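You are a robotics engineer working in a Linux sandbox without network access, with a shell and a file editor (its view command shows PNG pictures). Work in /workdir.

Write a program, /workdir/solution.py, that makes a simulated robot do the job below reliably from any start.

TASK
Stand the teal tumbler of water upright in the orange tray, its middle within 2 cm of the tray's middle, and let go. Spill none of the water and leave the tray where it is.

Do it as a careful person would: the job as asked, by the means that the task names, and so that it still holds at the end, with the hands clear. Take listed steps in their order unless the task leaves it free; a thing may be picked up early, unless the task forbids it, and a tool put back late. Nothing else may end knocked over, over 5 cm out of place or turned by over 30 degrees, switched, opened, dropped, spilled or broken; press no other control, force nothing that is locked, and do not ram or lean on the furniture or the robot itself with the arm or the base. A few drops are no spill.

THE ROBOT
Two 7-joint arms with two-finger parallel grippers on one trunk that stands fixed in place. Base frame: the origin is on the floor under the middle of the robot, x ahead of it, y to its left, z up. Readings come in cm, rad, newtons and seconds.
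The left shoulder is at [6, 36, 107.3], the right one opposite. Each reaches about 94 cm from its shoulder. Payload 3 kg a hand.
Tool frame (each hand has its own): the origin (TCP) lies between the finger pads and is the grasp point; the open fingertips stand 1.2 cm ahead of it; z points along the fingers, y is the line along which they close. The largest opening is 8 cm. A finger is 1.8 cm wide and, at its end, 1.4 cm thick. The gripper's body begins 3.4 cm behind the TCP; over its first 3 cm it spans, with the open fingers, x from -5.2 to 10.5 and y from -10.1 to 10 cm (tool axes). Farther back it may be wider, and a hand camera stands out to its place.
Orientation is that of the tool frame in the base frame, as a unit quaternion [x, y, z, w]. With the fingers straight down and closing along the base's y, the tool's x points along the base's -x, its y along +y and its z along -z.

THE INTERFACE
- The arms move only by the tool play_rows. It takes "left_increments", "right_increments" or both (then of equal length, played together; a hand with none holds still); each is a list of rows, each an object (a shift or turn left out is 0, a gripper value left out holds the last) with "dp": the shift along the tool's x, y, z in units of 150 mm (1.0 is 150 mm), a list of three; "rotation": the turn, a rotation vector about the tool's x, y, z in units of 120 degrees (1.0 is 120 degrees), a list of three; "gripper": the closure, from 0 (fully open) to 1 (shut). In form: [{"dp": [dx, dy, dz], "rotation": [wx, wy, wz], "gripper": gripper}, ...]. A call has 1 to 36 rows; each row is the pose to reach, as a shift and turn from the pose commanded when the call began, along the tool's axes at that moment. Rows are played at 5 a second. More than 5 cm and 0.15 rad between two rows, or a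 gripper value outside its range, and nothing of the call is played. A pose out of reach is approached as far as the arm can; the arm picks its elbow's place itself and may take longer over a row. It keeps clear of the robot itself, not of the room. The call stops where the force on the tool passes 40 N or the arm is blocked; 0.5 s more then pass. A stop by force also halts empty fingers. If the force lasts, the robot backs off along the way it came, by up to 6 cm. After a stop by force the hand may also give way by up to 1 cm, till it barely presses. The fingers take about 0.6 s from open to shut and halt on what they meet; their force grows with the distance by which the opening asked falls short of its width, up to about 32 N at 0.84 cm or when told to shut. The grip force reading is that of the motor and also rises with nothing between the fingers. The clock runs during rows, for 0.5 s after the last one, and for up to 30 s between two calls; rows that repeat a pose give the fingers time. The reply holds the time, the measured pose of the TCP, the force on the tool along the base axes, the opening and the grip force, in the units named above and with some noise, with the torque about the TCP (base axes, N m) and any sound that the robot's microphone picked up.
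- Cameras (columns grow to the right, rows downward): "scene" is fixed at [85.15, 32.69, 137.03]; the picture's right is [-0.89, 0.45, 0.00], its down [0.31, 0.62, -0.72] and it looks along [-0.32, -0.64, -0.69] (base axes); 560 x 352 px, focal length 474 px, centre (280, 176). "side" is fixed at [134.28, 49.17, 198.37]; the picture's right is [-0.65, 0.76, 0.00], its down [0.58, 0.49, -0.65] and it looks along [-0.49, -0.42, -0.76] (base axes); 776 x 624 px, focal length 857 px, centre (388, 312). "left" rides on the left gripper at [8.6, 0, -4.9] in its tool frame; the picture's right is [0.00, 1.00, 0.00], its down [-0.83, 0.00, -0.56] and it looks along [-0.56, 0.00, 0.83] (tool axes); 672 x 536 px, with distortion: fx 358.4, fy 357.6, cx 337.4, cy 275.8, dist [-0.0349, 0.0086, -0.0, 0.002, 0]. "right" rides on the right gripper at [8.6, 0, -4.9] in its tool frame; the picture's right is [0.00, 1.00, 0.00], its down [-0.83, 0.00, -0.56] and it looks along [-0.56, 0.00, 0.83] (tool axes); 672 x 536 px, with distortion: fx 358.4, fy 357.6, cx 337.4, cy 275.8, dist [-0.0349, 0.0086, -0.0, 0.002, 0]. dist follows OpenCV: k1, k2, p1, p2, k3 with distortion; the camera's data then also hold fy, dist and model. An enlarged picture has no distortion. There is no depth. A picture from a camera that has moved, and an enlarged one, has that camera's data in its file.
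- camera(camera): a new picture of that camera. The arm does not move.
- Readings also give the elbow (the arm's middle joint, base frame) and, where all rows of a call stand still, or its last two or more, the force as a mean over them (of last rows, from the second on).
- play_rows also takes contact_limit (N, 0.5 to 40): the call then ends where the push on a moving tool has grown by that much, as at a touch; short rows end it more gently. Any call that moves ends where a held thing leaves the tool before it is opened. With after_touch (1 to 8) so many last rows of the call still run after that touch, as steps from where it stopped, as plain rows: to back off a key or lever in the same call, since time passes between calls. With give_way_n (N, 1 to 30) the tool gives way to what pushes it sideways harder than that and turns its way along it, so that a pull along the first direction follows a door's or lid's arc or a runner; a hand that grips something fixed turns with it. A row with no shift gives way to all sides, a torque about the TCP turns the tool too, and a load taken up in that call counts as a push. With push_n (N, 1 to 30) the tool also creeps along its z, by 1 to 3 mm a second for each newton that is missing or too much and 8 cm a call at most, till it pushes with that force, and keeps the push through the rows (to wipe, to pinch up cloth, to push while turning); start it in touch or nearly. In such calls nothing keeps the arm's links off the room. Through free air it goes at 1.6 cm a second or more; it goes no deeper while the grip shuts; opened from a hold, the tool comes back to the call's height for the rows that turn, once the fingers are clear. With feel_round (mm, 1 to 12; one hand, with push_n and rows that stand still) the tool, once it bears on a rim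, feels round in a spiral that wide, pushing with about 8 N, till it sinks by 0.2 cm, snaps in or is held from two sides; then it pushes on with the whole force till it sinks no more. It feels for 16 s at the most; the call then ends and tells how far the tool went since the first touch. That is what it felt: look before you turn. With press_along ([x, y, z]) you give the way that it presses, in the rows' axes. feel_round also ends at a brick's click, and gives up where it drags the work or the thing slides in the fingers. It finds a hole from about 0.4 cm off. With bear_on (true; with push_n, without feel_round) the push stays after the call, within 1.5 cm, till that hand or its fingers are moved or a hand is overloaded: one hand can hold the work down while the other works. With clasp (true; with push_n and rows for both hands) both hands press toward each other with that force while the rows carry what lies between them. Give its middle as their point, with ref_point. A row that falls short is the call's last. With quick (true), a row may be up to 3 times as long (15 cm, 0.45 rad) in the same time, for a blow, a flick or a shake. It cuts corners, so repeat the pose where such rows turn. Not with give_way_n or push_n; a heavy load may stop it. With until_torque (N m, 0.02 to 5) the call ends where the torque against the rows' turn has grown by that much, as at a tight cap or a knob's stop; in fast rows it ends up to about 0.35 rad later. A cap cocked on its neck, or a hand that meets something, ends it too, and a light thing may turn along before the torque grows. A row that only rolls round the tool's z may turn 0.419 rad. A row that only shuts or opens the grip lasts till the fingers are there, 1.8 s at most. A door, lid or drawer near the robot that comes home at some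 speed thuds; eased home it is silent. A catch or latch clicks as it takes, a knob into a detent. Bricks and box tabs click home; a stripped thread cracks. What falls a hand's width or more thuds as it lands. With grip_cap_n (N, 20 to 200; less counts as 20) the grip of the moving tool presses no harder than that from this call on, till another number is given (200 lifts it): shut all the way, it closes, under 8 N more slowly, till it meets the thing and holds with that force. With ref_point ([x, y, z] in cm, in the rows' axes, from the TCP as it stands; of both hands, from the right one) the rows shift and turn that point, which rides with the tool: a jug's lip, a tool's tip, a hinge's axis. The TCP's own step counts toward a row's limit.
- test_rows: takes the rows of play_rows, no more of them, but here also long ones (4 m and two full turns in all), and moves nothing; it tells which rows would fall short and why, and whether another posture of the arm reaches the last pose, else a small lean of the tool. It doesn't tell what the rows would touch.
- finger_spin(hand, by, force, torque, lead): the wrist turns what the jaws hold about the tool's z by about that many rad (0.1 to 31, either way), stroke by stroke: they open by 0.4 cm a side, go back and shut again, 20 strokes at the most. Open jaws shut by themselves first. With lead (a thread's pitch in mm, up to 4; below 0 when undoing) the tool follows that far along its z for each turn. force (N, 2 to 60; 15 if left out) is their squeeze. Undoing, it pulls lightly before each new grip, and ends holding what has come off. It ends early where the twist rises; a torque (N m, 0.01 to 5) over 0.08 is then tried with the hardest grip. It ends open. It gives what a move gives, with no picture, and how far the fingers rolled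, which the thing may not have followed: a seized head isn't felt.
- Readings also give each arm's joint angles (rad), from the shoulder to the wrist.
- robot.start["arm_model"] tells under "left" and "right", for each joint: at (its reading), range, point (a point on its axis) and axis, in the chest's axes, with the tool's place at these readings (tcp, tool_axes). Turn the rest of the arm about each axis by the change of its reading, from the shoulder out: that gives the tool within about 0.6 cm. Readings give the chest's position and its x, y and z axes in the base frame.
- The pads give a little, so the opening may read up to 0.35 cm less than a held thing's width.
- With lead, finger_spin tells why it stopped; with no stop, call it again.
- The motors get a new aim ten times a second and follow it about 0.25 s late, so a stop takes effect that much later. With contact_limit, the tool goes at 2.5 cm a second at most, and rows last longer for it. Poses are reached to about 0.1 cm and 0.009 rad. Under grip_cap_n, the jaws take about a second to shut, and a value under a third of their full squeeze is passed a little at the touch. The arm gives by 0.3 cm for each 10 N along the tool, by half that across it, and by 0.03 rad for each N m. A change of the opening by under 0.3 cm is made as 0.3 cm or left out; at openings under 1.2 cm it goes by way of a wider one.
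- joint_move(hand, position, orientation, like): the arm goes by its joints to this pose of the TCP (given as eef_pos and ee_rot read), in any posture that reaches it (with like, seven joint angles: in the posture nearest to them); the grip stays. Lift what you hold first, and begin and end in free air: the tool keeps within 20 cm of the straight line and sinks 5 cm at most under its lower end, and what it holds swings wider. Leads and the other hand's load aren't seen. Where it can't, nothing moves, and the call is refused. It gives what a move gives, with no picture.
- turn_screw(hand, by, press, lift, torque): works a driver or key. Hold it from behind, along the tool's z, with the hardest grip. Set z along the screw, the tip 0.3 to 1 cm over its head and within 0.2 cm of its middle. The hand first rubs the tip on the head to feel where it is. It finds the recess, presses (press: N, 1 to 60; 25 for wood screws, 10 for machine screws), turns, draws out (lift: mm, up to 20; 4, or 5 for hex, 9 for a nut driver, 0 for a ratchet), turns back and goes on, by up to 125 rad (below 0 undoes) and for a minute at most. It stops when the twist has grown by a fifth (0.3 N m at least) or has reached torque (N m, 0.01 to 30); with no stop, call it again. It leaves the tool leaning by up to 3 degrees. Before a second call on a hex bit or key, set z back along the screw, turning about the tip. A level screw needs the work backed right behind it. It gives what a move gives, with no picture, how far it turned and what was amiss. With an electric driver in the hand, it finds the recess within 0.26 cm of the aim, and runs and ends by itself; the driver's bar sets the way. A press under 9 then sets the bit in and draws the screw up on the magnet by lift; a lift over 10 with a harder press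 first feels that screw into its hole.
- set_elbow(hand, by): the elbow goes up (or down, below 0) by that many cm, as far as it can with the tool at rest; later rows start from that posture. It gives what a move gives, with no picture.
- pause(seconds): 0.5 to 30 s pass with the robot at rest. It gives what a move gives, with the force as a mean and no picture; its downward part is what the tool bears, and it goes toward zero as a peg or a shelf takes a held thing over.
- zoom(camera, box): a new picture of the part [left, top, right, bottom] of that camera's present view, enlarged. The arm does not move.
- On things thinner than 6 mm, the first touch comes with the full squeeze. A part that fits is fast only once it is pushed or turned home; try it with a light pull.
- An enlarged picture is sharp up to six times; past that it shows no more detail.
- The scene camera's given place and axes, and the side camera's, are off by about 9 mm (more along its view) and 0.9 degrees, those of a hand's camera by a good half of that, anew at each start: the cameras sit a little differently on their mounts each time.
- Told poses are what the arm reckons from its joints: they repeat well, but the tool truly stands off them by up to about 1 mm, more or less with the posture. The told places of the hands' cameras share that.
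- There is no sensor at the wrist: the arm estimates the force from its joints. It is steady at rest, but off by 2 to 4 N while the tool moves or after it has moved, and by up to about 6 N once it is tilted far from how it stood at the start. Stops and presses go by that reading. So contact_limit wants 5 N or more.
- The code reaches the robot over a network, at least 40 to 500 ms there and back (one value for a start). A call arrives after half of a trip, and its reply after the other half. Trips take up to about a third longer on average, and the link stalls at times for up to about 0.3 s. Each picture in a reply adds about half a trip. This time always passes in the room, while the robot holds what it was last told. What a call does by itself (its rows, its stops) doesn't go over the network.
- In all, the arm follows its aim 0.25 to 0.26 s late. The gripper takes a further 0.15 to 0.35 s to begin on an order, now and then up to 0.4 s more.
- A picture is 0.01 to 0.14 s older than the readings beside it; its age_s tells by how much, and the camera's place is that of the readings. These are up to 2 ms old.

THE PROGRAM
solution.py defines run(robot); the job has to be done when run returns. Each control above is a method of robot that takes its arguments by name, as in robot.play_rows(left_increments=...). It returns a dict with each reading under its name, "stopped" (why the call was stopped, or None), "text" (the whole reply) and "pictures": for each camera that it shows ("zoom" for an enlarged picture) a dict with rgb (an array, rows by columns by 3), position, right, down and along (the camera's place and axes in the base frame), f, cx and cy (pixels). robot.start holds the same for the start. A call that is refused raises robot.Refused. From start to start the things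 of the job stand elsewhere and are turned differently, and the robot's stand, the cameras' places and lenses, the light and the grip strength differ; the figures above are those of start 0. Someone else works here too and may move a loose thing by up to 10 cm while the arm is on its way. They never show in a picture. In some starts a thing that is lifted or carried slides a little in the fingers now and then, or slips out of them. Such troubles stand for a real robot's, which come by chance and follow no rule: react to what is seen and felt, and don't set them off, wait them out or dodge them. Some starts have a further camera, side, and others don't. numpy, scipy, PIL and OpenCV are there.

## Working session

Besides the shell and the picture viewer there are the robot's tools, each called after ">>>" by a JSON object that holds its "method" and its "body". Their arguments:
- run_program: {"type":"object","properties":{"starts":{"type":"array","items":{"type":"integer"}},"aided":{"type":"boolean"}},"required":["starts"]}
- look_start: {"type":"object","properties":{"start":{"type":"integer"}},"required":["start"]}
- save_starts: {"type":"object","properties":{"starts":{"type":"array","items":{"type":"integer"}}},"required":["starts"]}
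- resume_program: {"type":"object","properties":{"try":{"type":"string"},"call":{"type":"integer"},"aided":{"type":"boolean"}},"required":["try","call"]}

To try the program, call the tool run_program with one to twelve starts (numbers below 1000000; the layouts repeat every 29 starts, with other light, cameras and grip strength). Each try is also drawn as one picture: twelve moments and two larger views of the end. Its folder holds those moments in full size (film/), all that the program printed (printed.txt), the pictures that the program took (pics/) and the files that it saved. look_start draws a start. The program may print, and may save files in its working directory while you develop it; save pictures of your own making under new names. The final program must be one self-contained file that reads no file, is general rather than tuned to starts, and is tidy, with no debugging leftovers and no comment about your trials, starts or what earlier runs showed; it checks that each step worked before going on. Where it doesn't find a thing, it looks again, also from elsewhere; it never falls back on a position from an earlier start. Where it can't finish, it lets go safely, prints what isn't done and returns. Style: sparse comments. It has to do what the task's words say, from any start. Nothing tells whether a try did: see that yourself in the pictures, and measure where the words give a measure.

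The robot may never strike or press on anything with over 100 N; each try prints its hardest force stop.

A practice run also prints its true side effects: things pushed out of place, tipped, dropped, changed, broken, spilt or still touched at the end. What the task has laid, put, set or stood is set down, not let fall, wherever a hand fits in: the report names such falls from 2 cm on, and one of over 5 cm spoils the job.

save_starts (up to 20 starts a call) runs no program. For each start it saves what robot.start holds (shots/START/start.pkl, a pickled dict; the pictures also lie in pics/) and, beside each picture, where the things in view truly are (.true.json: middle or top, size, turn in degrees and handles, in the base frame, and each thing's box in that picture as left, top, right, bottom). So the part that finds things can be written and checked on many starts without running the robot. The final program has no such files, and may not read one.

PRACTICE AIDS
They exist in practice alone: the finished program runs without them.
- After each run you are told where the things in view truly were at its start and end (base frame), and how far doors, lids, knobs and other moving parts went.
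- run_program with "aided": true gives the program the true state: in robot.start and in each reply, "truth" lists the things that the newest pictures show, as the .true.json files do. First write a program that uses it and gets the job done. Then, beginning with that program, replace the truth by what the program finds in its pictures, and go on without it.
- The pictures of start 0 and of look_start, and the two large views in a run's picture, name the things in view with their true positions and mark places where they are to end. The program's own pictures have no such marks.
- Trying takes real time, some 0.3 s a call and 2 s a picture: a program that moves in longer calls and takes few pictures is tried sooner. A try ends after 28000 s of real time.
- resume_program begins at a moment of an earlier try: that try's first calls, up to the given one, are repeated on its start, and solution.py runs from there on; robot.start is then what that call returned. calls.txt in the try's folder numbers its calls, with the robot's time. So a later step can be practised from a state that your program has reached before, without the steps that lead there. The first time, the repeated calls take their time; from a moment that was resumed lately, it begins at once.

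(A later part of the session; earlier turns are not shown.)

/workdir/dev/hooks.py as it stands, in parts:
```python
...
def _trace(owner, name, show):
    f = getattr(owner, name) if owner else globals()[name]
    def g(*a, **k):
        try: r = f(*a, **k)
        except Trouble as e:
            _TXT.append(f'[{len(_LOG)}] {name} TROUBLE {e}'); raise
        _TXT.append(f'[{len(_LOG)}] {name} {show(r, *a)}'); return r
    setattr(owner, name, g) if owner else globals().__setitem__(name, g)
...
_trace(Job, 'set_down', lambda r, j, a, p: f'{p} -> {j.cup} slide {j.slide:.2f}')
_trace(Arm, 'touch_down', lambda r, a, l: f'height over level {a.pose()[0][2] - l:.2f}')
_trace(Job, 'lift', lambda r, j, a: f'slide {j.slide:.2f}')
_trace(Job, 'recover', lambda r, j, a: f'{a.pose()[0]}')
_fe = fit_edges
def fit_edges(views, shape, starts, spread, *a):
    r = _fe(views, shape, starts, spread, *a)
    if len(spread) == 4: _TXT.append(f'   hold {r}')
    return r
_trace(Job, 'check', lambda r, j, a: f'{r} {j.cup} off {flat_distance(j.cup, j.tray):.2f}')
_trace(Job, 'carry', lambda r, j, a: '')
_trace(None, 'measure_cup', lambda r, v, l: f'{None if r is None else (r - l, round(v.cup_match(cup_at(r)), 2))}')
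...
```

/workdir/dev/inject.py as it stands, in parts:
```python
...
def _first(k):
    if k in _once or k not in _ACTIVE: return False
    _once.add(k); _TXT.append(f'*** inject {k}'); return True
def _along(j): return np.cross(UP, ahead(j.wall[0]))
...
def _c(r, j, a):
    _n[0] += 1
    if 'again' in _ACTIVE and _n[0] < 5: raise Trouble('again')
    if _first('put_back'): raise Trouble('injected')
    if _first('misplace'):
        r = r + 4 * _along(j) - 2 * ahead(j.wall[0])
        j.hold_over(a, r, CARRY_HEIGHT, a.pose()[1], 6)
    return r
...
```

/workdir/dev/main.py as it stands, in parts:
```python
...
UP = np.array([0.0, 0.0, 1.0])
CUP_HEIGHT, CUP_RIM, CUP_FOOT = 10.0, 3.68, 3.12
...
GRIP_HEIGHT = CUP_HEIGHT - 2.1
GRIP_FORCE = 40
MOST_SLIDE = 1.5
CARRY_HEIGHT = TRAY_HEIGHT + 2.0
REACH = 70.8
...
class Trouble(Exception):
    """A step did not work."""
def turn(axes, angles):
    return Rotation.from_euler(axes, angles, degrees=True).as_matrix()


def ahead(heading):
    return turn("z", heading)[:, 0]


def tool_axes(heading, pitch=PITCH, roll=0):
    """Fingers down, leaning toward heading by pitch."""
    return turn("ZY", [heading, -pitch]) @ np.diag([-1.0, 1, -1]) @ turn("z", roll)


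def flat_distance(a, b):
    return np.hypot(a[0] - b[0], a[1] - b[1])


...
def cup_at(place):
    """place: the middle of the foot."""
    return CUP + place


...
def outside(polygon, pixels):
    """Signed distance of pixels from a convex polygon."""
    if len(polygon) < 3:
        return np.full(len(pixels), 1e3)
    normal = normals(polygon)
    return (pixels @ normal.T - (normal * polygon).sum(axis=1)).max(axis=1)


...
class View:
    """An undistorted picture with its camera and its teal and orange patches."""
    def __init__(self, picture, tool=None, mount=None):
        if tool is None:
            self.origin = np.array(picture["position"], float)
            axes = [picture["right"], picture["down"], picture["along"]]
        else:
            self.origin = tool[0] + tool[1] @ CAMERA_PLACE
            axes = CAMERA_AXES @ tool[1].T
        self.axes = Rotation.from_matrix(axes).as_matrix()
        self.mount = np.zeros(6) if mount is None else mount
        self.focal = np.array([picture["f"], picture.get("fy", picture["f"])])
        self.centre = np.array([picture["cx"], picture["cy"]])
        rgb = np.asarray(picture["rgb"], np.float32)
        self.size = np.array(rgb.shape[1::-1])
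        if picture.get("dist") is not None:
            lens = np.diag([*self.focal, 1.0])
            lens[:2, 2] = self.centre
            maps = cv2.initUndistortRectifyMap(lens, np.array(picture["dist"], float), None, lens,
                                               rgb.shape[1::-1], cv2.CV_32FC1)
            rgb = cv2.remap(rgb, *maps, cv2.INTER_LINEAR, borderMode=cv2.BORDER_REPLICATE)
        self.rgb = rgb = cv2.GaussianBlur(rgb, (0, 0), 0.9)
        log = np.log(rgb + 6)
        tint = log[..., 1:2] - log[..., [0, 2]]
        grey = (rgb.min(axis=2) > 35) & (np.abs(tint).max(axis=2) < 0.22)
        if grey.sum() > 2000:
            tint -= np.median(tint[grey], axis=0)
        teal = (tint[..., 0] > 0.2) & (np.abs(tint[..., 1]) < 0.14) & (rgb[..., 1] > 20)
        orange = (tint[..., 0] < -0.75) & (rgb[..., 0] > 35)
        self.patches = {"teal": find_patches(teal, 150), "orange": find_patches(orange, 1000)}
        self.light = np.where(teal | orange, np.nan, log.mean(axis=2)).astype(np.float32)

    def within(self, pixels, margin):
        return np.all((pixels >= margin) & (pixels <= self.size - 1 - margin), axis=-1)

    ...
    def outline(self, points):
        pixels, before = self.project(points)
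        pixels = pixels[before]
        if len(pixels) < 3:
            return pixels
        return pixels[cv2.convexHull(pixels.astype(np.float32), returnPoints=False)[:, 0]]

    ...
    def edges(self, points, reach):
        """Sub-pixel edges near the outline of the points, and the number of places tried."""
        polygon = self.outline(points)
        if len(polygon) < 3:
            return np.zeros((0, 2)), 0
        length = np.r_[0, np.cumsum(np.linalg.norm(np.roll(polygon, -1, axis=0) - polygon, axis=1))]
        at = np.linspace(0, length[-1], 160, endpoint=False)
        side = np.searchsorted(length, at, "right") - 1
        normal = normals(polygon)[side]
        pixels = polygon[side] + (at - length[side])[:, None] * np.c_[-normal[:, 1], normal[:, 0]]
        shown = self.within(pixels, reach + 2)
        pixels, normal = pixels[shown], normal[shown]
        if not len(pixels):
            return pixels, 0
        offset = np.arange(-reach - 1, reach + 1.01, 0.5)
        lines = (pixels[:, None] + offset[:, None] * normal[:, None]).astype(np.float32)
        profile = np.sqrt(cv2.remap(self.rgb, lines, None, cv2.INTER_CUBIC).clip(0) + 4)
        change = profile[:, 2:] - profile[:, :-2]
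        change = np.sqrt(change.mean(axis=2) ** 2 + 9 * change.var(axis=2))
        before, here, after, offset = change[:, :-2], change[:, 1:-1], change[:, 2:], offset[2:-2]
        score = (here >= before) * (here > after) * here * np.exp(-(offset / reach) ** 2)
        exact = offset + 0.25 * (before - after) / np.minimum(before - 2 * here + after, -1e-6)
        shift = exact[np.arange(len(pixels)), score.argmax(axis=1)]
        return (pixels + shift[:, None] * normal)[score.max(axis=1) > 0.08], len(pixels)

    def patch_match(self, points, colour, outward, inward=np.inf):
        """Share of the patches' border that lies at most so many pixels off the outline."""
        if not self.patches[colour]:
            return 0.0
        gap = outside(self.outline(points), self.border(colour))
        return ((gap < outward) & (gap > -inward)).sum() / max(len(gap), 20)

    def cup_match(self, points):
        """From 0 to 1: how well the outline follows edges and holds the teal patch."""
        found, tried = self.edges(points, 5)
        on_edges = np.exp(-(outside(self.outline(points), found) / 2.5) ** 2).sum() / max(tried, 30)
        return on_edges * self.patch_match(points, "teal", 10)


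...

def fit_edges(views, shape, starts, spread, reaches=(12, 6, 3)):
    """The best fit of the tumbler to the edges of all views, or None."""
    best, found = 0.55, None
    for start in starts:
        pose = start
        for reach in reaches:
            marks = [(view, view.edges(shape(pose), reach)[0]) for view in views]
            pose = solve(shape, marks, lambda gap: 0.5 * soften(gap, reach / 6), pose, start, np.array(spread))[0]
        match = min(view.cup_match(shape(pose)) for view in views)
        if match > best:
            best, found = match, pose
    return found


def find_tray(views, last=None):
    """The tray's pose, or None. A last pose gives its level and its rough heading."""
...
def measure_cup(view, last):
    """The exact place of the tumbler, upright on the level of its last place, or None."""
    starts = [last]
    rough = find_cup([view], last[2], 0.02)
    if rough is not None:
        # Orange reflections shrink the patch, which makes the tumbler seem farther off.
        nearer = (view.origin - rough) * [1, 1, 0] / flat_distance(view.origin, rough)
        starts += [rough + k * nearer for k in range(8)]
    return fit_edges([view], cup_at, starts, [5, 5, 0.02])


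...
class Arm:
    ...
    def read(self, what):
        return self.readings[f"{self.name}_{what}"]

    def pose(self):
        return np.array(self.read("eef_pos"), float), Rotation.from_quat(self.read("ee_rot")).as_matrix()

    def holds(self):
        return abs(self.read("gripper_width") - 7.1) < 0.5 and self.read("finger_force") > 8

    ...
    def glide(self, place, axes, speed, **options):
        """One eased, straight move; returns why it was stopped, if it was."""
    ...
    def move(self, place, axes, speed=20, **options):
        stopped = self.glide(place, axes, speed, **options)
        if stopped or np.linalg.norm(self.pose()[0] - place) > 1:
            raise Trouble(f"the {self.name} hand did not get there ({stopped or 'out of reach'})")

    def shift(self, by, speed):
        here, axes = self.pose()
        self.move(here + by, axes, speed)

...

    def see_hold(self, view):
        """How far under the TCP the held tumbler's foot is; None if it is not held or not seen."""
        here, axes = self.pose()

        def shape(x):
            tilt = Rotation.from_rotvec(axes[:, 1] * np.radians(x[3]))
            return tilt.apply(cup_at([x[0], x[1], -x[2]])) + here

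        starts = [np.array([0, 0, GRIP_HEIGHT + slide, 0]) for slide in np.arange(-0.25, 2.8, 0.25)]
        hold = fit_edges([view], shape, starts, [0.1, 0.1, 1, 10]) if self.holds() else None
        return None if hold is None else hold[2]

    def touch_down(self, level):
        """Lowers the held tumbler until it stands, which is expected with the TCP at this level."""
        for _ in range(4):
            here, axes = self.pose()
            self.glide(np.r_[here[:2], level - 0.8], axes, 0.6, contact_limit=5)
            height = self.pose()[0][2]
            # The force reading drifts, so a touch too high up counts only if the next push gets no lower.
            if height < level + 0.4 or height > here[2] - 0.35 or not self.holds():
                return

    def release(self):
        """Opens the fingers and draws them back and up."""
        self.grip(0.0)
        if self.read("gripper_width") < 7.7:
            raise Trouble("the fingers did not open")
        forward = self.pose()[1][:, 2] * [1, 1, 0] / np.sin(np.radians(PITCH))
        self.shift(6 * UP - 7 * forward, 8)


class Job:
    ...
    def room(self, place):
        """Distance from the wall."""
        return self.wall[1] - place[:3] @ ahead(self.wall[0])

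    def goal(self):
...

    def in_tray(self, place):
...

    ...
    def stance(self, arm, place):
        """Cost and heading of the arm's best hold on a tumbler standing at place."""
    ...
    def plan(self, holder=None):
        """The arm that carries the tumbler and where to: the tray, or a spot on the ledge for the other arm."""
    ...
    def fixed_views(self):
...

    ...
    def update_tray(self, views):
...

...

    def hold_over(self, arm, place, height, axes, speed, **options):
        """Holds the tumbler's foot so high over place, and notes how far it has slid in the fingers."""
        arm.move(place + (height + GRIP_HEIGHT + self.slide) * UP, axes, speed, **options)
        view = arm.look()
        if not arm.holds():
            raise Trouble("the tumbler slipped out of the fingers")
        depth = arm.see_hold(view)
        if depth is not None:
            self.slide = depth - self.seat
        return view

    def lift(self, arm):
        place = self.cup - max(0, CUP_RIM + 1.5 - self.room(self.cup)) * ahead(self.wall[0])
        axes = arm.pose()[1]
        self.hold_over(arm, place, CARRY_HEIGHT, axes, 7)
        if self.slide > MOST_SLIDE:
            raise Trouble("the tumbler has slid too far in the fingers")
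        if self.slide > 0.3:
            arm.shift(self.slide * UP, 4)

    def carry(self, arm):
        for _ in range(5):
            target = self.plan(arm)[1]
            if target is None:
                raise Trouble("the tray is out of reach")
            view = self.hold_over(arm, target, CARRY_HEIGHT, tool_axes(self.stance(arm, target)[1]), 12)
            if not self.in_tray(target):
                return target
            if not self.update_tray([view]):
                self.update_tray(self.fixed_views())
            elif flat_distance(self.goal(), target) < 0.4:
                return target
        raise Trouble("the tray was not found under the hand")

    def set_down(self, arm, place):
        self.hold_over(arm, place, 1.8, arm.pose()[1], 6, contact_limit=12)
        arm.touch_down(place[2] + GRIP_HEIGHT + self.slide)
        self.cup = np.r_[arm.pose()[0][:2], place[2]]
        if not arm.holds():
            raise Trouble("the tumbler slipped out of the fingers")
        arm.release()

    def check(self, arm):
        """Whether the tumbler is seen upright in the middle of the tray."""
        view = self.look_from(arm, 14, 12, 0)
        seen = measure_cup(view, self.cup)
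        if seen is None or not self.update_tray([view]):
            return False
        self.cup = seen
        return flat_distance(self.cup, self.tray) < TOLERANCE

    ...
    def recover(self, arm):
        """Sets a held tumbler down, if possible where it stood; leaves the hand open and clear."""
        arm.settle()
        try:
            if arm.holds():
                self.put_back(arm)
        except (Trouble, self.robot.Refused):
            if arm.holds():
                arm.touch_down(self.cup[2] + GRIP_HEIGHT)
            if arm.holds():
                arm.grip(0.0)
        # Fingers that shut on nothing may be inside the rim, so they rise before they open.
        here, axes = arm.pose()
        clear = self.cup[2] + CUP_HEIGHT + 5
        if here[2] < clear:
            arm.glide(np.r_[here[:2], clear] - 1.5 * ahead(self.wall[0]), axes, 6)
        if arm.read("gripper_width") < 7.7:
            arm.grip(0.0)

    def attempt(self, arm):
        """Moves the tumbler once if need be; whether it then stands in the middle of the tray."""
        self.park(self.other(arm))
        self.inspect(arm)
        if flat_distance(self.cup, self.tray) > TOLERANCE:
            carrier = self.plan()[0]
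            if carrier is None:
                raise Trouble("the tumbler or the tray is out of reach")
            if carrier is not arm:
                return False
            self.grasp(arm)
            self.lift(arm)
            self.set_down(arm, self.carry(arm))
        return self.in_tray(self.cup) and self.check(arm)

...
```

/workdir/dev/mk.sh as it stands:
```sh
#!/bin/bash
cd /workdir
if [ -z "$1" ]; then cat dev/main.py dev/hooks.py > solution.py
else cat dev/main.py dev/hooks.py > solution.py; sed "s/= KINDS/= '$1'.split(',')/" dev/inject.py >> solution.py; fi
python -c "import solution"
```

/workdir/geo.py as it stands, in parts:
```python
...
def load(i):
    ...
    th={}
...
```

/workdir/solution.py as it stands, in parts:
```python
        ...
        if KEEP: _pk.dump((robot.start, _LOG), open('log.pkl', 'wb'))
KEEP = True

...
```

```bash
cd /workdir; python - <<'E'
s=open('dev/main.py').read()
def rep(a,b):
    global s
    assert s.count(a)==1,(s.count(a),a)
    s=s.replace(a,b)
rep("MOST_SLIDE = 1.5\n","LOOSE_SLIDE, FULL_SLIDE = 1.5, 3.4  # when the hold is too shallow, and when the rim reaches the fingertips\n")
rep('''def fit_edges(views, shape, starts, spread, reaches=(12, 6, 3)):
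    """The best fit of the tumbler to the edges of all views, or None."""
    best, found = 0.55, None
''','''def fit_edges(views, shape, starts, spread, reaches=(12, 6, 3), least=0.55):
    """The best fit of the tumbler to the edges of all views, or None."""
    best, found = least, None
''')
rep('''            best, found = match, pose
    return found
''','''            best, found = match, pose
        if match > 0.88:
            break
    return found
''')
i=s.index("    def see_hold(self, view):"); j=s.index("    def release(self):")
s=s[:i]+'''    def see_hold(self, view):
        """How far under the TCP the held tumbler's foot is; None if it is not held or not clearly seen."""
        def shape(x):
            return cup_at([x[0], x[1], -x[2]]) @ turn("xy", x[3:]).T + self.pose()[0]

        starts = [np.array([0, 0, GRIP_HEIGHT + slide, 0, 0]) for slide in np.arange(0, FULL_SLIDE, 0.3)]
        hold = fit_edges([view], shape, starts, [0.15, 0.15, 1, 5, 5], least=0.7) if self.holds() else None
        return None if hold is None else hold[2]

    def touch_down(self, floor):
        """Lowers the held tumbler until it stands on the floor at this level."""
        level = floor + GRIP_HEIGHT
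        for _ in range(4):
            here, axes = self.pose()
            self.glide(np.r_[here[:2], level - 0.8], axes, 0.6, contact_limit=5)
            height = self.pose()[0][2]
            # The force reading drifts, so a touch higher up counts only if the next push gets no lower.
            if height < level + 0.4 or height > here[2] - 0.35 or not self.holds():
                return

'''+s[j:]
i=s.index("        depth = arm.see_hold(view)\n"); j=s.index("    def set_down(self, arm, place):")
s=s[:i]+'''        depth = arm.see_hold(view)
        self.slide = FULL_SLIDE if depth is None else depth - self.seat
        return view

    def carry(self, arm):
        """Lifts and carries the tumbler; returns where to set it down, which is at once if it hangs loose."""
        place = self.cup - max(0, CUP_RIM + 1.5 - self.room(self.cup)) * ahead(self.wall[0])
        self.hold_over(arm, place, CARRY_HEIGHT, arm.pose()[1], 7)
        if self.slide > LOOSE_SLIDE:
            return place
        if self.slide > 0.3:
            arm.shift(self.slide * UP, 4)
        for _ in range(5):
            place = self.plan(arm)[1]
            if place is None:
                raise Trouble("the tray is out of reach")
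            view = self.hold_over(arm, place, CARRY_HEIGHT, tool_axes(self.stance(arm, place)[1]), 12)
            if self.slide > LOOSE_SLIDE or not self.in_tray(place):
                return place
            if not self.update_tray([view]):
                self.update_tray(self.fixed_views())
            elif flat_distance(self.goal(), place) < 0.4:
                return place
        raise Trouble("the tray was not found under the hand")

'''+s[j:]
rep("arm.touch_down(place[2] + GRIP_HEIGHT + self.slide)","arm.touch_down(place[2])")
rep("arm.touch_down(self.cup[2] + GRIP_HEIGHT)","arm.touch_down(self.cup[2])")
rep("            self.lift(arm)\n","")
open('dev/main.py','w').write(s)
h=open('dev/hooks.py').read()
h=h.replace("_trace(Job, 'lift', lambda r, j, a: f'slide {j.slide:.2f}')\n","").replace("a.pose()[0][2] - l:","a.pose()[0][2] - l - GRIP_HEIGHT:").replace("_trace(Job, 'carry', lambda r, j, a: '')","_trace(Job, 'carry', lambda r, j, a: f'{r} slide {j.slide:.2f}')")
h=h.replace("def fit_edges(views, shape, starts, spread, *a):\n    r = _fe(views, shape, starts, spread, *a)\n    if len(spread) == 4","def fit_edges(views, shape, starts, spread, *a, **k):\n    r = _fe(views, shape, starts, spread, *a, **k)\n    if len(spread) == 5")
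open('dev/hooks.py','w').write(h)
E
cat > dev/t_h3.py <<'E'
import pickle,sys,time,numpy as np
sys.path.insert(0,'dev'); import main as M
from scipy.spatial.transform import Rotation
H=pickle.load(open('dev/holds.pkl','rb'))
class R: start={}
a=M.Arm(R,'r',1); out=[]; t=time.process_time()
for h in H:
    if h['g']<7.5: continue
    a.readings={'r_eef_pos':h['here'],'r_ee_rot':Rotation.from_matrix(h['axes']).as_quat(),'r_gripper_width':7.1,'r_finger_force':20}
    d=a.see_hold(M.View(h['pic'],a.pose(),h['mount']))
    if h['first']: seat=d
    if d is None or abs(d-seat)>.25: print(h['run'],h['call'],d and d-seat)
    out.append(d)
print(len(out),(time.process_time()-t)/len(out))
E
OMP_NUM_THREADS=1 python dev/t_h3.py; dev/mk.sh
```

```text
007_start11 33 0.2515853794347196
009_start19 257 -0.2760008149081594
009_start19 260 -0.2612850926172774
009_start4 126 None
009_start4 132 None
010_start26 34 2.0835068713928537
010_start26 330 0.5596133480374785
298 0.14968221294630873
```

```bash
cd /workdir; python - <<'E'
s=open('dev/main.py').read()
def rep(a,b):
    global s
    assert s.count(a)==1,(s.count(a),a)
    s=s.replace(a,b)
i=s.index("    def set_down(self, arm, place):"); j=s.index("    def check(self, arm):")
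s=s[:i]+'''    def set_down(self, arm, place):
        standing = place + GRIP_HEIGHT * UP
        stopped = arm.glide(standing + (self.slide + 1.5) * UP, arm.pose()[1], 6, contact_limit=12)
        if stopped and arm.pose()[0][2] > standing[2] + FULL_SLIDE + 1:
            raise Trouble(f"the tumbler did not get down ({stopped})")
        arm.touch_down(place[2])
        self.cup = np.r_[arm.pose()[0][:2], place[2]]
        if not arm.holds():
            raise Trouble("the tumbler slipped out of the fingers")
        arm.release()

'''+s[j:]
rep('''        for _ in range(4):
            here, axes = self.pose()
            self.glide(''','''        for _ in range(4):
            if not self.holds():
                return
            here, axes = self.pose()
            self.glide(''')
rep(" or height > here[2] - 0.35 or not self.holds():"," or height > here[2] - 0.35:")
rep("def hold_over(self, arm, place, height, axes, speed, **options):","def hold_over(self, arm, place, axes, speed):")
rep('''"""Holds the tumbler's foot so high over place, and notes how far it has slid in the fingers."""''','''"""Holds the tumbler over place, clear of the tray's rim, and notes how far it has slid in the fingers."""''')
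rep("arm.move(place + (height + GRIP_HEIGHT + self.slide) * UP, axes, speed, **options)","arm.move(place + (CARRY_HEIGHT + GRIP_HEIGHT + self.slide) * UP, axes, speed)")
s=s.replace(", CARRY_HEIGHT, ",", ")
open('dev/main.py','w').write(s)
h=open('dev/inject.py').read()
h=h.replace("j.hold_over(a, r, CARRY_HEIGHT, a.pose()[1], 6)","j.hold_over(a, r, a.pose()[1], 6)").replace("if _first('misplace'):","if j.in_tray(r) and _first('misplace'):").replace("r + 4 * _along(j) - 2 * ahead(j.wall[0])","r + 6 * _along(j) - 3.5 * ahead(j.wall[0])")
h=h.replace("    if _first('put_back')","    if _first('unclear'): j.slide = FULL_SLIDE\n    if _first('put_back')")
open('dev/inject.py','w').write(h)
E
grep -n "hold_over\|CARRY_HEIGHT" dev/main.py; dev/mk.sh no_side,no_scene,tray_inspect,unclear,misplace
```

```text
20:CARRY_HEIGHT = TRAY_HEIGHT + 2.0
535:    def hold_over(self, arm, place, axes, speed):
537:        arm.move(place + (CARRY_HEIGHT + GRIP_HEIGHT + self.slide) * UP, axes, speed)
548:        self.hold_over(arm, place, arm.pose()[1], 7)
557:            view = self.hold_over(arm, place, tool_axes(self.stance(arm, place)[1]), 12)
589:            self.hold_over(arm, np.r_[here[:2], self.cup[2]], axes, 6)
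590:            self.hold_over(arm, self.cup, tool_axes(self.stance(arm, self.cup)[1]), 12)
```

>>> {"method": "run_program", "body": {"starts": [7,12,3,28]}}

```text
start 7: the program ran to its end; ended at 274 s after 168 calls; force stops 0; side effects: spilled 3 ml or g; something was spilt; picture: runs/012_start7/film.png
truly, at the start (base frame, cm): teal tumbler middle [58.1, -32.4, 70.1], turned -125.0 degrees; tray top [83.1, -5.9, 65.5], turned 52.0 degrees; flush knob middle [69.8, -31.3, 104.4], slid to -0.0 (shut 0.0, open 0.8); orange tray middle [83.1, -5.9, 68.0], turned 52.0 degrees
truly, at the end (base frame, cm): teal tumbler middle [83.7, -6.0, 70.5], turned -94.0 degrees; tray top [83.1, -5.9, 65.5], turned 52.0 degrees; orange tray middle [83.1, -5.9, 68.0], turned 52.0 degrees; flush knob middle [69.8, -31.3, 104.4], slid to -0.0 (shut 0.0, open 0.8); hand spray lever middle [82.5, 0.7, 47.3], turned to -0.0 degrees (shut 0.0, open 8.0); chrome hand spray middle [80.5, 2.6, 45.1], turned -135.0 degrees; angle valve knob middle [75.7, -0.4, 45.9], turned to 0.0 degrees (shut 0.0, open 90.0)
truly, parts that move: flush knob slides from 0 (shut) to 8 (open) mm: -0 at the start, -0 to -0 on the way, -0 at the end; toilet lid turns from 0 (shut) to 98 (open) degrees: -0 at the start, -0 to -0 on the way, -0 at the end; toilet seat turns from 0 (shut) to 96 (open) degrees: -0 at the start, -0 to -0 on the way, -0 at the end; angle valve knob turns from 0 (shut) to 90 (open) degrees: 0 at the start, 0 to 0 on the way, 0 at the end; hand spray lever turns from 0 (shut) to 8 (open) degrees: -0 at the start, -0 to -0 on the way, -0 at the end
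Setback: the right hand did not get there (out of reach)
Setback: the right hand did not get there (stopped in row 9 (right hand): the held thing left the tool; the commanded pose is now the measured one)
Setback: the right hand did not get there (stopped in row 7 (right hand): the held thing left the tool; the commanded pose is now the measured one)
Done: the tumbler stands in the middle of the tray.

start 12: the program ran to its end; ended at 518 s after 412 calls; force stops 0; side effects: none; picture: runs/012_start12/film.png
truly, at the start (base frame, cm): teal tumbler middle [81.1, -14.7, 70.1], turned -69.0 degrees; tray top [72.2, 12.0, 65.5], turned 93.0 degrees; orange tray middle [72.2, 12.0, 68.0], turned 93.0 degrees; flush knob middle [81.5, 7.2, 104.4], slid to -0.0 (shut 0.0, open 0.8)
truly, at the end (base frame, cm): teal tumbler middle [68.9, 18.0, 70.5], turned -69.0 degrees; tray top [72.2, 12.0, 65.5], turned 93.0 degrees; orange tray middle [72.2, 12.0, 68.0], turned 93.0 degrees; flush knob middle [81.5, 7.2, 104.4], slid to -0.0 (shut 0.0, open 0.8); angle valve knob middle [63.9, 33.2, 45.9], turned to 0.0 degrees (shut 0.0, open 90.0); hand spray lever middle [67.9, 38.8, 47.3], turned to -0.0 degrees (shut 0.0, open 8.0); chrome hand spray middle [65.1, 38.8, 45.1], turned -90.0 degrees; toilet lid middle [40.4, 7.9, 44.6], turned to -0.0 degrees (shut 0.0, open 98.0); toilet seat middle [42.3, 7.9, 43.0], turned to -0.0 degrees (shut 0.0, open 96.0)
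truly, parts that move: flush knob slides from 0 (shut) to 8 (open) mm: -0 at the start, -0 to -0 on the way, -0 at the end; angle valve knob turns from 0 (shut) to 90 (open) degrees: 0 at the start, 0 to 0 on the way, 0 at the end; hand spray lever turns from 0 (shut) to 8 (open) degrees: -0 at the start, -0 to -0 on the way, -0 at the end; toilet seat turns from 0 (shut) to 96 (open) degrees: -0 at the start, -0 to -0 on the way, -0 at the end; toilet lid turns from 0 (shut) to 98 (open) degrees: -0 at the start, -0 to -0 on the way, -0 at the end
Setback: the tumbler has moved
Setback: the tumbler has moved
Setback: the tumbler has moved
Setback: the tumbler has moved
Setback: the tumbler has moved
Setback: the tumbler has moved
Setback: the tumbler has moved
Setback: the tumbler has moved
Setback: the tumbler has moved
Setback: the tumbler has moved
Setback: the tumbler has moved
Setback: the tumbler has moved
Setback: the tumbler has moved
Setback: the tumbler has moved
Setback: the tumbler has moved
Not done: the tumbler is not known to stand in the middle of the tray; no attempt is left

start 3: the program ran to its end; ended at 143 s after 89 calls; force stops 0; side effects: none; picture: runs/012_start3/film.png
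truly, at the start (base frame, cm): teal tumbler middle [77.8, -7.4, 70.1], turned -17.0 degrees; tray top [73.9, 30.3, 65.5], turned -91.0 degrees; flush knob middle [81.5, 7.2, 104.4], slid to -0.0 (shut 0.0, open 0.8); orange tray middle [73.9, 30.3, 68.0], turned -91.0 degrees
truly, at the end (base frame, cm): teal tumbler middle [74.0, 30.3, 70.5], turned -12.0 degrees; orange tray middle [73.9, 30.2, 68.0], turned -91.0 degrees; flush knob middle [81.5, 7.2, 104.4], slid to -0.0 (shut 0.0, open 0.8); hand spray lever middle [67.9, 38.8, 47.3], turned to -0.0 degrees (shut 0.0, open 8.0); angle valve knob middle [63.9, 33.2, 45.9], turned to 0.0 degrees (shut 0.0, open 90.0); chrome hand spray middle [65.1, 38.8, 45.1], turned -90.0 degrees
truly, parts that move: flush knob slides from 0 (shut) to 8 (open) mm: -0 at the start, -0 to -0 on the way, -0 at the end; toilet seat turns from 0 (shut) to 96 (open) degrees: -0 at the start, -0 to -0 on the way, -0 at the end; toilet lid turns from 0 (shut) to 98 (open) degrees: -0 at the start, -0 to -0 on the way, -0 at the end; angle valve knob turns from 0 (shut) to 90 (open) degrees: 0 at the start, 0 to 0 on the way, 0 at the end; hand spray lever turns from 0 (shut) to 8 (open) degrees: -0 at the start, -0 to -0 on the way, -0 at the end
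Done: the tumbler stands in the middle of the tray.

start 28: the program ran to its end; ended at 141 s after 88 calls; force stops 0; side effects: none; picture: runs/012_start28/film.png
truly, at the start (base frame, cm): teal tumbler middle [70.0, -1.8, 70.1], turned -92.0 degrees; tray top [63.9, 40.3, 65.5], turned -91.0 degrees; orange tray middle [63.9, 40.3, 68.0], turned -91.0 degrees; flush knob middle [71.5, 17.2, 104.4], slid to -0.0 (shut 0.0, open 0.8); hand spray lever middle [57.9, 48.8, 47.3], turned to -0.0 degrees (shut 0.0, open 8.0); chrome hand spray middle [55.1, 48.8, 45.1], turned -90.0 degrees; angle valve knob middle [53.9, 43.2, 45.9], turned to 0.0 degrees (shut 0.0, open 90.0)
truly, at the end (base frame, cm): teal tumbler middle [64.1, 40.1, 70.5], turned -92.0 degrees; tray top [63.9, 40.2, 65.5], turned -91.0 degrees; orange tray middle [63.9, 40.2, 68.0], turned -91.0 degrees; flush knob middle [71.5, 17.2, 104.4], slid to -0.0 (shut 0.0, open 0.8); hand spray lever middle [57.9, 48.8, 47.3], turned to -0.0 degrees (shut 0.0, open 8.0); angle valve knob middle [53.9, 43.2, 45.9], turned to 0.0 degrees (shut 0.0, open 90.0); chrome hand spray middle [55.1, 48.8, 45.1], turned -90.0 degrees
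truly, parts that move: flush knob slides from 0 (shut) to 8 (open) mm: -0 at the start, -0 to -0 on the way, -0 at the end; hand spray lever turns from 0 (shut) to 8 (open) degrees: -0 at the start, -0 to -0 on the way, -0 at the end; angle valve knob turns from 0 (shut) to 90 (open) degrees: 0 at the start, 0 to 0 on the way, 0 at the end
Done: the tumbler stands in the middle of the tray.
```

```bash
cd /workdir; grep -v -e measure_cup -e see_hold -e '  hold' runs/012_start7/trace.txt | head -22| cut -c1-170; echo; grep -v -e see_hold runs/012_start12/trace.txt | sed -n 10,36p | cut -c1-150; python - <<'E'
import pickle,numpy as np,cv2,re
st,log=pickle.load(open('runs/012_start12/log.pkl','rb'))
c=[int(x) for x in re.findall(r'\[(\d+)\] grasp TROUBLE',open('runs/012_start12/trace.txt').read())][0]
ims=[list(log[i-1][2]['pictures'].values())[0]['rgb'] for i in (c-3,c)]
cv2.imwrite('pics/corner12.png',np.hstack(ims)[...,::-1])
E
```

```text
[0] survey cup [ 58.7  -32.58  64.74] tray [83.91 -5.71 64.84 52.57] wall [-45.03  75.4 ]
[0] plan right [83.91 -5.71 65.24] [  0.   -45.03] [  6.69 -15.03]
[15] update_tray True [83.27 -5.55 65.16 53.28]
[15] inspect right cup [ 58.09 -32.4   65.15] room 11.0 tray [83.27 -5.55 65.16 53.28] wall [-45.03  74.98] mount [ 0.05 -0.07 -1.37  0.   -0.25  0.01]
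*** inject tray_inspect
[15] plan right [ 76.9  -11.91  65.56] [  0.   -45.03] [  0.   -45.03]
[30] grasp [ 58.11 -32.37  65.15]
[33] plan right [ 76.9  -11.91  65.56] [  0.   -45.03] [  0.   -45.03]
[36] update_tray True [83.24 -6.01 65.16 51.58]
[36] plan right [83.24 -6.01 65.56] [  0.   -45.03] [  5.41 -25.03]
[39] update_tray True [83.5  -5.86 65.24 49.6 ]
[39] carry [83.24 -6.01 65.56] slide 0.03
*** inject unclear
*** inject misplace
   call 49 stopped: stopped in row 24 (right hand): the force on the tool changed by as much as was asked; the
[49] touch_down height over level 0.01
[51] set_down [ 58.11 -32.37  65.15] -> [ 58.15 -32.4   65.15] slide 0.07
[52] recover [ 52.1  -26.47  80.15]
[56] survey cup [ 58.39 -32.56  65.16] tray [84.27 -5.24 65.11 52.66] wall [-45.03  74.98]
[56] plan right [84.27 -5.24 65.51] [  0.   -45.03] [ 7.78 -5.03]
[68] update_tray True [83.23 -5.65 65.14 53.34]
[68] inspect right cup [ 58.18 -32.46  65.13] room 10.9 tray [83.23 -5.65 65.14 53.34] wall [-45.03  75.02] mount [-0.06 -0.07 -1.35 -0.03 -0.38  0.03]

[27] measure_cup (array([ 0.11, -0.01,  0.01]), np.float64(0.9))
   hold [ 0.12  0.06  7.88 -0.08 -0.44]
[30] grasp [ 80.99 -14.59  65.16]
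   hold [ 0.13  0.06  7.91 -0.21 -0.64]
[33] plan right [72.14  2.96 65.55] [ 0.  -0.5] [ 0.  -0.5]
   hold [ 0.13  0.06  7.9  -0.28 -0.6 ]
[36] update_tray True [72.13 12.04 65.15 92.34]
[36] plan right [72.13 12.04 65.55] [ 0.  -0.5] [ 1.08 -0.5 ]
   hold [ 0.12  0.06  7.84 -0.31 -0.49]
[39] update_tray True [72.01 12.18 65.17 91.88]
[39] carry [72.13 12.04 65.55] slide -0.04
*** inject unclear
*** inject misplace
   hold [ 0.13  0.05  7.88 -0.41 -0.63]
   call 44 stopped: stopped in row 20 (right hand): the force on the tool changed by as much as was asked; the
[44] touch_down height over level 0.02
[46] set_down [68.68 18.07 65.55] -> [68.69 18.07 65.55] slide -0.00
[49] measure_cup (array([ 0.01, -0.02, -0.01]), np.float64(0.91))
[49] update_tray True [72.23 11.98 65.16 92.54]
[49] check False [68.7  18.05 65.54] off 7.01
[49] plan left [72.23 11.98 65.56] [ 0.  -0.5] [ 0.  -0.5]
[55] measure_cup (array([-4.06, -0.11,  0.  ]), np.float64(0.65))
[64] update_tray True [72.44 12.03 65.13 93.01]
[64] inspect left cup [68.79 18.1  65.53] room 15.9 tray [72.44 12.03 65.13 93.01] wall [ 0.5  84.89] mount [-0.17  0.22 -0.84 -0.46 -0.04  0.36]
[64] plan left [72.44 12.03 65.53] [0.  0.5] [0.  0.5]
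[67] measure_cup (array([ 0.04,  0.02, -0.02]), np.float64(0.77))
[70] measure_cup None
```

View /workdir/pics/corner12.png

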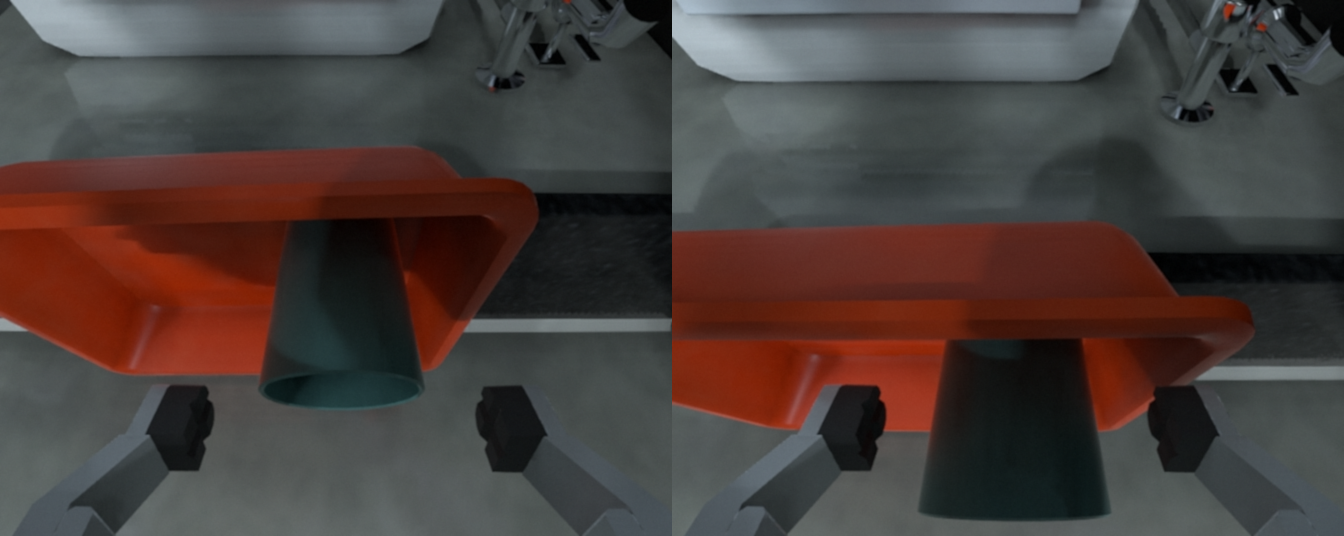

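```bash
cd /workdir; cp dev/main.py dev/main_v3.py; python - <<'E'
s=open('dev/main.py').read()
def rep(a,b):
    global s
    assert s.count(a)==1,(s.count(a),a)
    s=s.replace(a,b)
rep('''        orange = (tint[..., 0] < -0.75) & (rgb[..., 0] > 35)
''','''        self.orange = orange = (tint[..., 0] < -0.75) & (rgb[..., 0] > 35)
''')
rep('''        """Sub-pixel edges near the outline of the points, and the number of places tried."""''','''        """Sub-pixel edges near the outline where the tray does not hide it, and the number of places tried."""''')
rep('''        shown = self.within(pixels, reach + 2)
''','''        inner = (pixels - (reach + 4) * normal).clip(0, self.size - 1).astype(int)
        shown = self.within(pixels, reach + 2) & ~self.orange[inner[:, 1], inner[:, 0]]
''')
open('dev/main.py','w').write(s)
E
cat > dev/t_meas.py <<'E'
"""re-run measure_cup on logged grasp/check pictures, old against new"""
import pickle,sys,glob,re,numpy as np
sys.path.insert(0,'dev'); import main as N, main_v3 as O
from scipy.spatial.transform import Rotation
np.set_printoptions(precision=2,suppress=True)
for d in sys.argv[1:]:
    st,log=pickle.load(open(f'runs/{d}/log.pkl','rb')); tr=open(f'runs/{d}/trace.txt').read(); n=0
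    for c in map(int,re.findall(r'\[(\d+)\] measure_cup',tr)):
        k,rep=log[c-1][1:]; hand=k['camera']; prev=log[c-2][2]
        ins=[(cup,m) for i,cup,m in re.findall(r'\[(\d+)\] inspect '+hand+r' cup \[(.*?)\].*mount \[(.*?)\]',tr) if int(i)<c]
        if not ins: continue
        cup,mount=(np.array(x.split(),float) for x in ins[-1])
        tool=(np.array(prev[hand+'_eef_pos']),Rotation.from_quat(prev[hand+'_ee_rot']).as_matrix())
        if N.flat_distance(tool[0],cup)>8 or cup[2]<65.42: continue
        o=[]
        for M in (O,N):
            v=M.View(rep['pictures'][hand],tool,mount); r=M.measure_cup(v,cup); p=M.cup_at(cup if r is None else r)
            o.append(f"{None if r is None else r-cup} m {v.cup_match(p):.2f} patch {v.patch_match(p,'teal',10):.2f} tried {v.edges(p,5)[1]}")
        print(d,c,' | '.join(o)); n+=1
        if n>=4: break
E
OMP_NUM_THREADS=1 python dev/t_meas.py 012_start12 011_start26 012_start3 012_start28 009_start0 009_start19
```

```text
012_start12 67 [ 0.04  0.03 -0.02] m 0.77 patch 1.00 tried 160 | [ 0.04  0.03 -0.01] m 0.91 patch 1.00 tried 127
012_start12 70 [0.18 0.02 0.05] m 0.56 patch 1.00 tried 160 | [0.17 0.02 0.05] m 0.77 patch 1.00 tried 109
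012_start12 91 [ 0.03 -0.01  0.04] m 0.75 patch 1.00 tried 160 | [ 0.03 -0.    0.04] m 0.89 patch 1.00 tried 127
012_start12 94 None m 0.34 patch 1.00 tried 160 | [-3.38 -0.88  0.03] m 0.66 patch 1.00 tried 102
011_start26 266 [ 0.01 -0.03  0.01] m 0.93 patch 1.00 tried 160 | [ 0.   -0.03  0.01] m 0.93 patch 1.00 tried 155
011_start26 269 None m 0.00 patch 0.00 tried 79 | None m 0.00 patch 0.00 tried 79
011_start26 292 [ 0.06 -0.1  -0.  ] m 0.95 patch 1.00 tried 160 | [ 0.06 -0.1  -0.  ] m 0.95 patch 1.00 tried 155
011_start26 295 None m 0.00 patch 0.00 tried 81 | None m 0.00 patch 0.00 tried 81
012_start28 63 [ 0.21 -0.01 -0.  ] m 0.78 patch 1.00 tried 160 | [ 0.17 -0.01  0.  ] m 0.86 patch 1.00 tried 122
012_start28 66 [0.22 0.03 0.01] m 0.75 patch 1.00 tried 124 | [0.21 0.03 0.  ] m 0.93 patch 1.00 tried 70
012_start28 69 [ 0.19  0.02 -0.  ] m 0.75 patch 1.00 tried 117 | [0.18 0.03 0.  ] m 0.94 patch 1.00 tried 69
012_start28 72 [0.09 0.01 0.  ] m 0.76 patch 1.00 tried 110 | [ 0.12 -0.    0.  ] m 0.86 patch 1.00 tried 55
009_start0 216 [ 0.03 -0.03 -0.04] m 0.82 patch 1.00 tried 160 | [ 0.04 -0.03 -0.04] m 0.87 patch 1.00 tried 132
009_start0 219 [ 0.11 -0.03  0.01] m 0.82 patch 1.00 tried 121 | [ 0.11 -0.03  0.  ] m 0.96 patch 1.00 tried 69
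009_start0 222 [ 0.08 -0.01 -0.01] m 0.81 patch 1.00 tried 115 | [ 0.09 -0.01  0.  ] m 0.88 patch 1.00 tried 83
009_start0 225 [0.03 0.01 0.  ] m 0.79 patch 1.00 tried 108 | [ 0.03  0.01 -0.  ] m 0.85 patch 1.00 tried 80
009_start19 242 [-0.03  0.04 -0.02] m 0.82 patch 1.00 tried 160 | [ 0.    0.03 -0.02] m 0.87 patch 1.00 tried 133
009_start19 245 [0.03 0.04 0.01] m 0.73 patch 1.00 tried 160 | [0.05 0.03 0.02] m 0.75 patch 1.00 tried 111
009_start19 248 [0.04 0.02 0.01] m 0.75 patch 1.00 tried 130 | [0.04 0.02 0.01] m 0.82 patch 1.00 tried 90
009_start19 251 [-0.04  0.07  0.01] m 0.85 patch 1.00 tried 117 | [-0.04  0.07  0.01] m 0.86 patch 1.00 tried 94
```

```bash
cd /workdir; python - <<'E'
import pickle,sys,re,numpy as np,cv2
sys.path.insert(0,'dev'); import main as N
from scipy.spatial.transform import Rotation
ims=[]
for d,c in (('012_start12',94),('011_start26',269)):
    st,log=pickle.load(open(f'runs/{d}/log.pkl','rb')); tr=open(f'runs/{d}/trace.txt').read()
    k,rep=log[c-1][1:]; hand=k['camera']; prev=log[c-2][2]
    cup,mount=(np.array(x.split(),float) for x in [(cup,m) for i,cup,m in re.findall(r'\[(\d+)\] inspect '+hand+r' cup \[(.*?)\].*mount \[(.*?)\]',tr) if int(i)<c][-1])
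    v=N.View(rep['pictures'][hand],(np.array(prev[hand+'_eef_pos']),Rotation.from_quat(prev[hand+'_ee_rot']).as_matrix()),mount)
    im=np.ascontiguousarray((v.rgb*1.8).clip(0,255).astype(np.uint8))
    cv2.polylines(im,[v.outline(N.cup_at(cup)).astype(np.int32)],True,(255,255,0),1)
    for p in v.edges(N.cup_at(cup),5)[0]: cv2.circle(im,tuple(int(a) for a in p),2,(255,255,255),-1)
    for p in v.patches['teal']: cv2.polylines(im,[p],True,(0,0,255),1)
    f,t=v.edges(N.cup_at(cup),5); print(len(f),t,np.exp(-(N.outside(v.outline(N.cup_at(cup)),f)/2.5)**2).sum()/t, v.patch_match(N.cup_at(cup),'teal',10))
    ims.append(im)
cv2.imwrite('pics/corner_b.png',np.hstack(ims)[...,::-1])
E
```

```text
70 106 0.45499563717052605 1.0
79 79 0.8135121890213184 0.0
```

View /workdir/pics/corner_b.png

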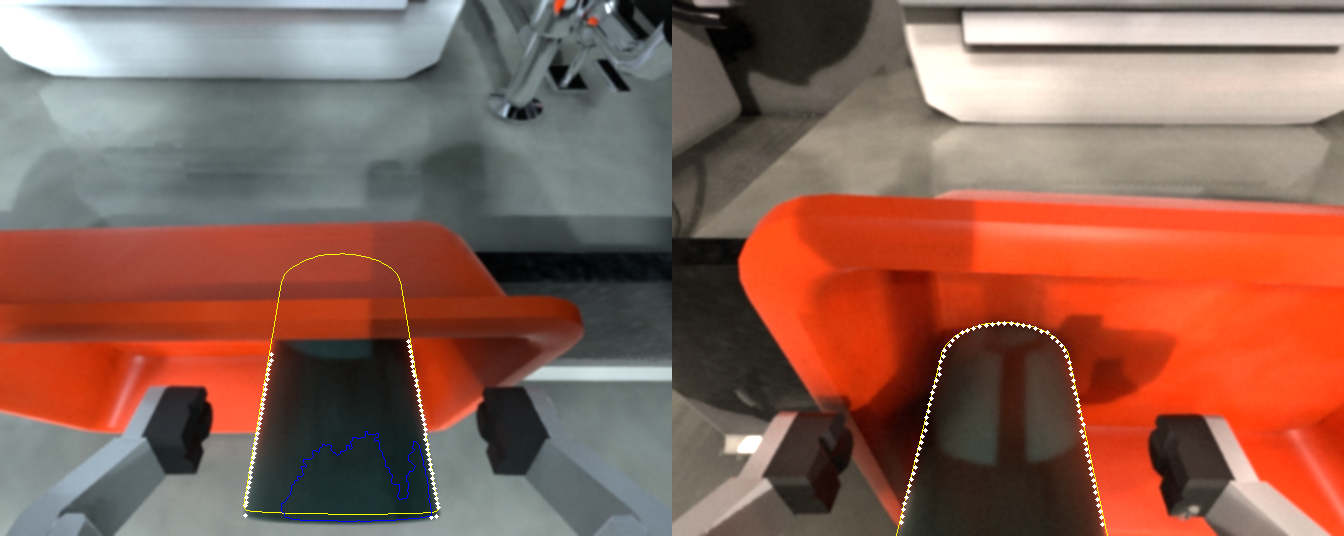

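```bash
cd /workdir; python - <<'E'
s=open('dev/main.py').read()
def rep(a,b):
    global s
    assert s.count(a)==1,(s.count(a),a)
    s=s.replace(a,b)
rep('''        return on_edges * self.patch_match(points, "teal", 10)
''','''        # Shaded inside the tray, the tumbler may show no teal at all.
        return on_edges * (self.patch_match(points, "teal", 10) if self.patches["teal"] else 0.8)
''')
rep("fit_edges([view], cup_at, starts, [5, 5, 0.02])","fit_edges([view], cup_at, starts, [5, 5, 0.07])")
open('dev/main.py','w').write(s)
E
OMP_NUM_THREADS=1 python dev/t_meas.py 012_start12 011_start26 | cut -d'|' -f2
cat > dev/t_meas2.py <<'E'
"""measure_cup on logged ledge pictures: old against new, and edges-only matches at empty spots"""
import pickle,sys,glob,re,numpy as np
sys.path.insert(0,'dev'); import main as N, main_v3 as O
from scipy.spatial.transform import Rotation
from multiprocessing import Pool
np.set_printoptions(precision=2,suppress=True)
def one(d):
    st,log=pickle.load(open(f'{d}/log.pkl','rb')); tr=open(f'{d}/trace.txt').read(); out=[]
    for c in list(map(int,re.findall(r'\[(\d+)\] measure_cup',tr)))[:4]:
        k,rep=log[c-1][1:]; hand=k['camera']; prev=log[c-2][2]
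        cup,mount=(np.array(x.split(),float) for x in [(cup,m) for i,cup,m in re.findall(r'\[(\d+)\] inspect '+hand+r' cup \[(.*?)\].*mount \[(.*?)\]',tr) if int(i)<c][-1])
        tool=(np.array(prev[hand+'_eef_pos']),Rotation.from_quat(prev[hand+'_ee_rot']).as_matrix()); row=[]
        for M in (O,N):
            v=M.View(rep['pictures'][hand],tool,mount); r=M.measure_cup(v,cup)
            row+=[9,0] if r is None else [N.flat_distance(r,cup),v.cup_match(M.cup_at(r))]
        v.patches['teal']=[]; e=0
        for side in (-9,9):
            p=cup+side*tool[1][:,1]; r=N.fit_edges([v],N.cup_at,[p],[5,5,.07],least=0)
            if r is not None and N.flat_distance(r,cup)>2: e=max(e,v.cup_match(N.cup_at(r)))
        out.append(row+[e])
    return out
if __name__=='__main__':
    R=np.array(Pool(2).map(one,sorted(glob.glob('runs/00[678]_*'))))
    for st in range(4): print('stage',st,'max',R[:,st].max(0),'min',R[:,st].min(0),'median',np.median(R[:,st],0))
E
OMP_NUM_THREADS=1 python dev/t_meas2.py
```

```text
 [ 0.06  0.03 -0.02] m 0.90 patch 1.00 tried 127
 [0.17 0.02 0.12] m 0.95 patch 1.00 tried 110
 [-0.02 -0.01  0.09] m 0.93 patch 1.00 tried 127
 [0.18 0.02 0.23] m 0.94 patch 1.00 tried 110
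 [ 0.   -0.03  0.01] m 0.94 patch 1.00 tried 155
 [ 0.09 -0.11 -0.05] m 0.74 patch 0.00 tried 80
 [ 0.06 -0.1  -0.  ] m 0.95 patch 1.00 tried 155
 [ 0.14 -0.18 -0.09] m 0.70 patch 0.00 tried 81
stage 0 max [0.09 0.96 0.12 0.96 0.47] min [0.01 0.85 0.01 0.85 0.12] median [0.04 0.9  0.03 0.91 0.28]
stage 1 max [0.23 0.94 0.24 0.95 0.45] min [0.01 0.66 0.01 0.67 0.11] median [0.09 0.83 0.09 0.87 0.24]
stage 2 max [0.19 0.95 0.21 0.95 0.57] min [0.   0.73 0.02 0.81 0.19] median [0.07 0.89 0.07 0.9  0.35]
stage 3 max [0.18 0.93 0.2  0.96 0.57] min [0.02 0.69 0.04 0.81 0.18] median [0.09 0.78 0.09 0.89 0.34]
```

```bash
cd /workdir; dev/mk.sh; sed -i 's/^KEEP = True/KEEP = True/' solution.py; cat > dev/sum.py <<'E'
import sys,re,glob
for d in sorted(glob.glob(f'runs/{sys.argv[1]}_*'),key=lambda d:int(re.findall(r'\d+',d)[-1])):
    t=open(d+'/trace.txt').read().replace('array','').replace('np.float64','')
    print(d[5:],re.findall(r'inspect (\w)\w+ cup \[.*? ([\d.]+) *\] room',t),'F',re.findall(r' F ([\d.]+)',t)[:1],'slide',re.findall(r'carry .* slide (\S+)',t),'none',t.count('None'),'minmatch',min(re.findall(r'\]\), \(([\d.]+)\)\)',t) or ['-']),'touch',re.findall(r'over level (\S+)',t),'off',re.findall(r'off ([\d.]+)',t),[l[:60] for l in t.split('\n') if 'TROUBLE' in l])
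E
df -h /workdir | tail -1
```

```text
/dev/vda        252G  5.1G   77G   7% /
```

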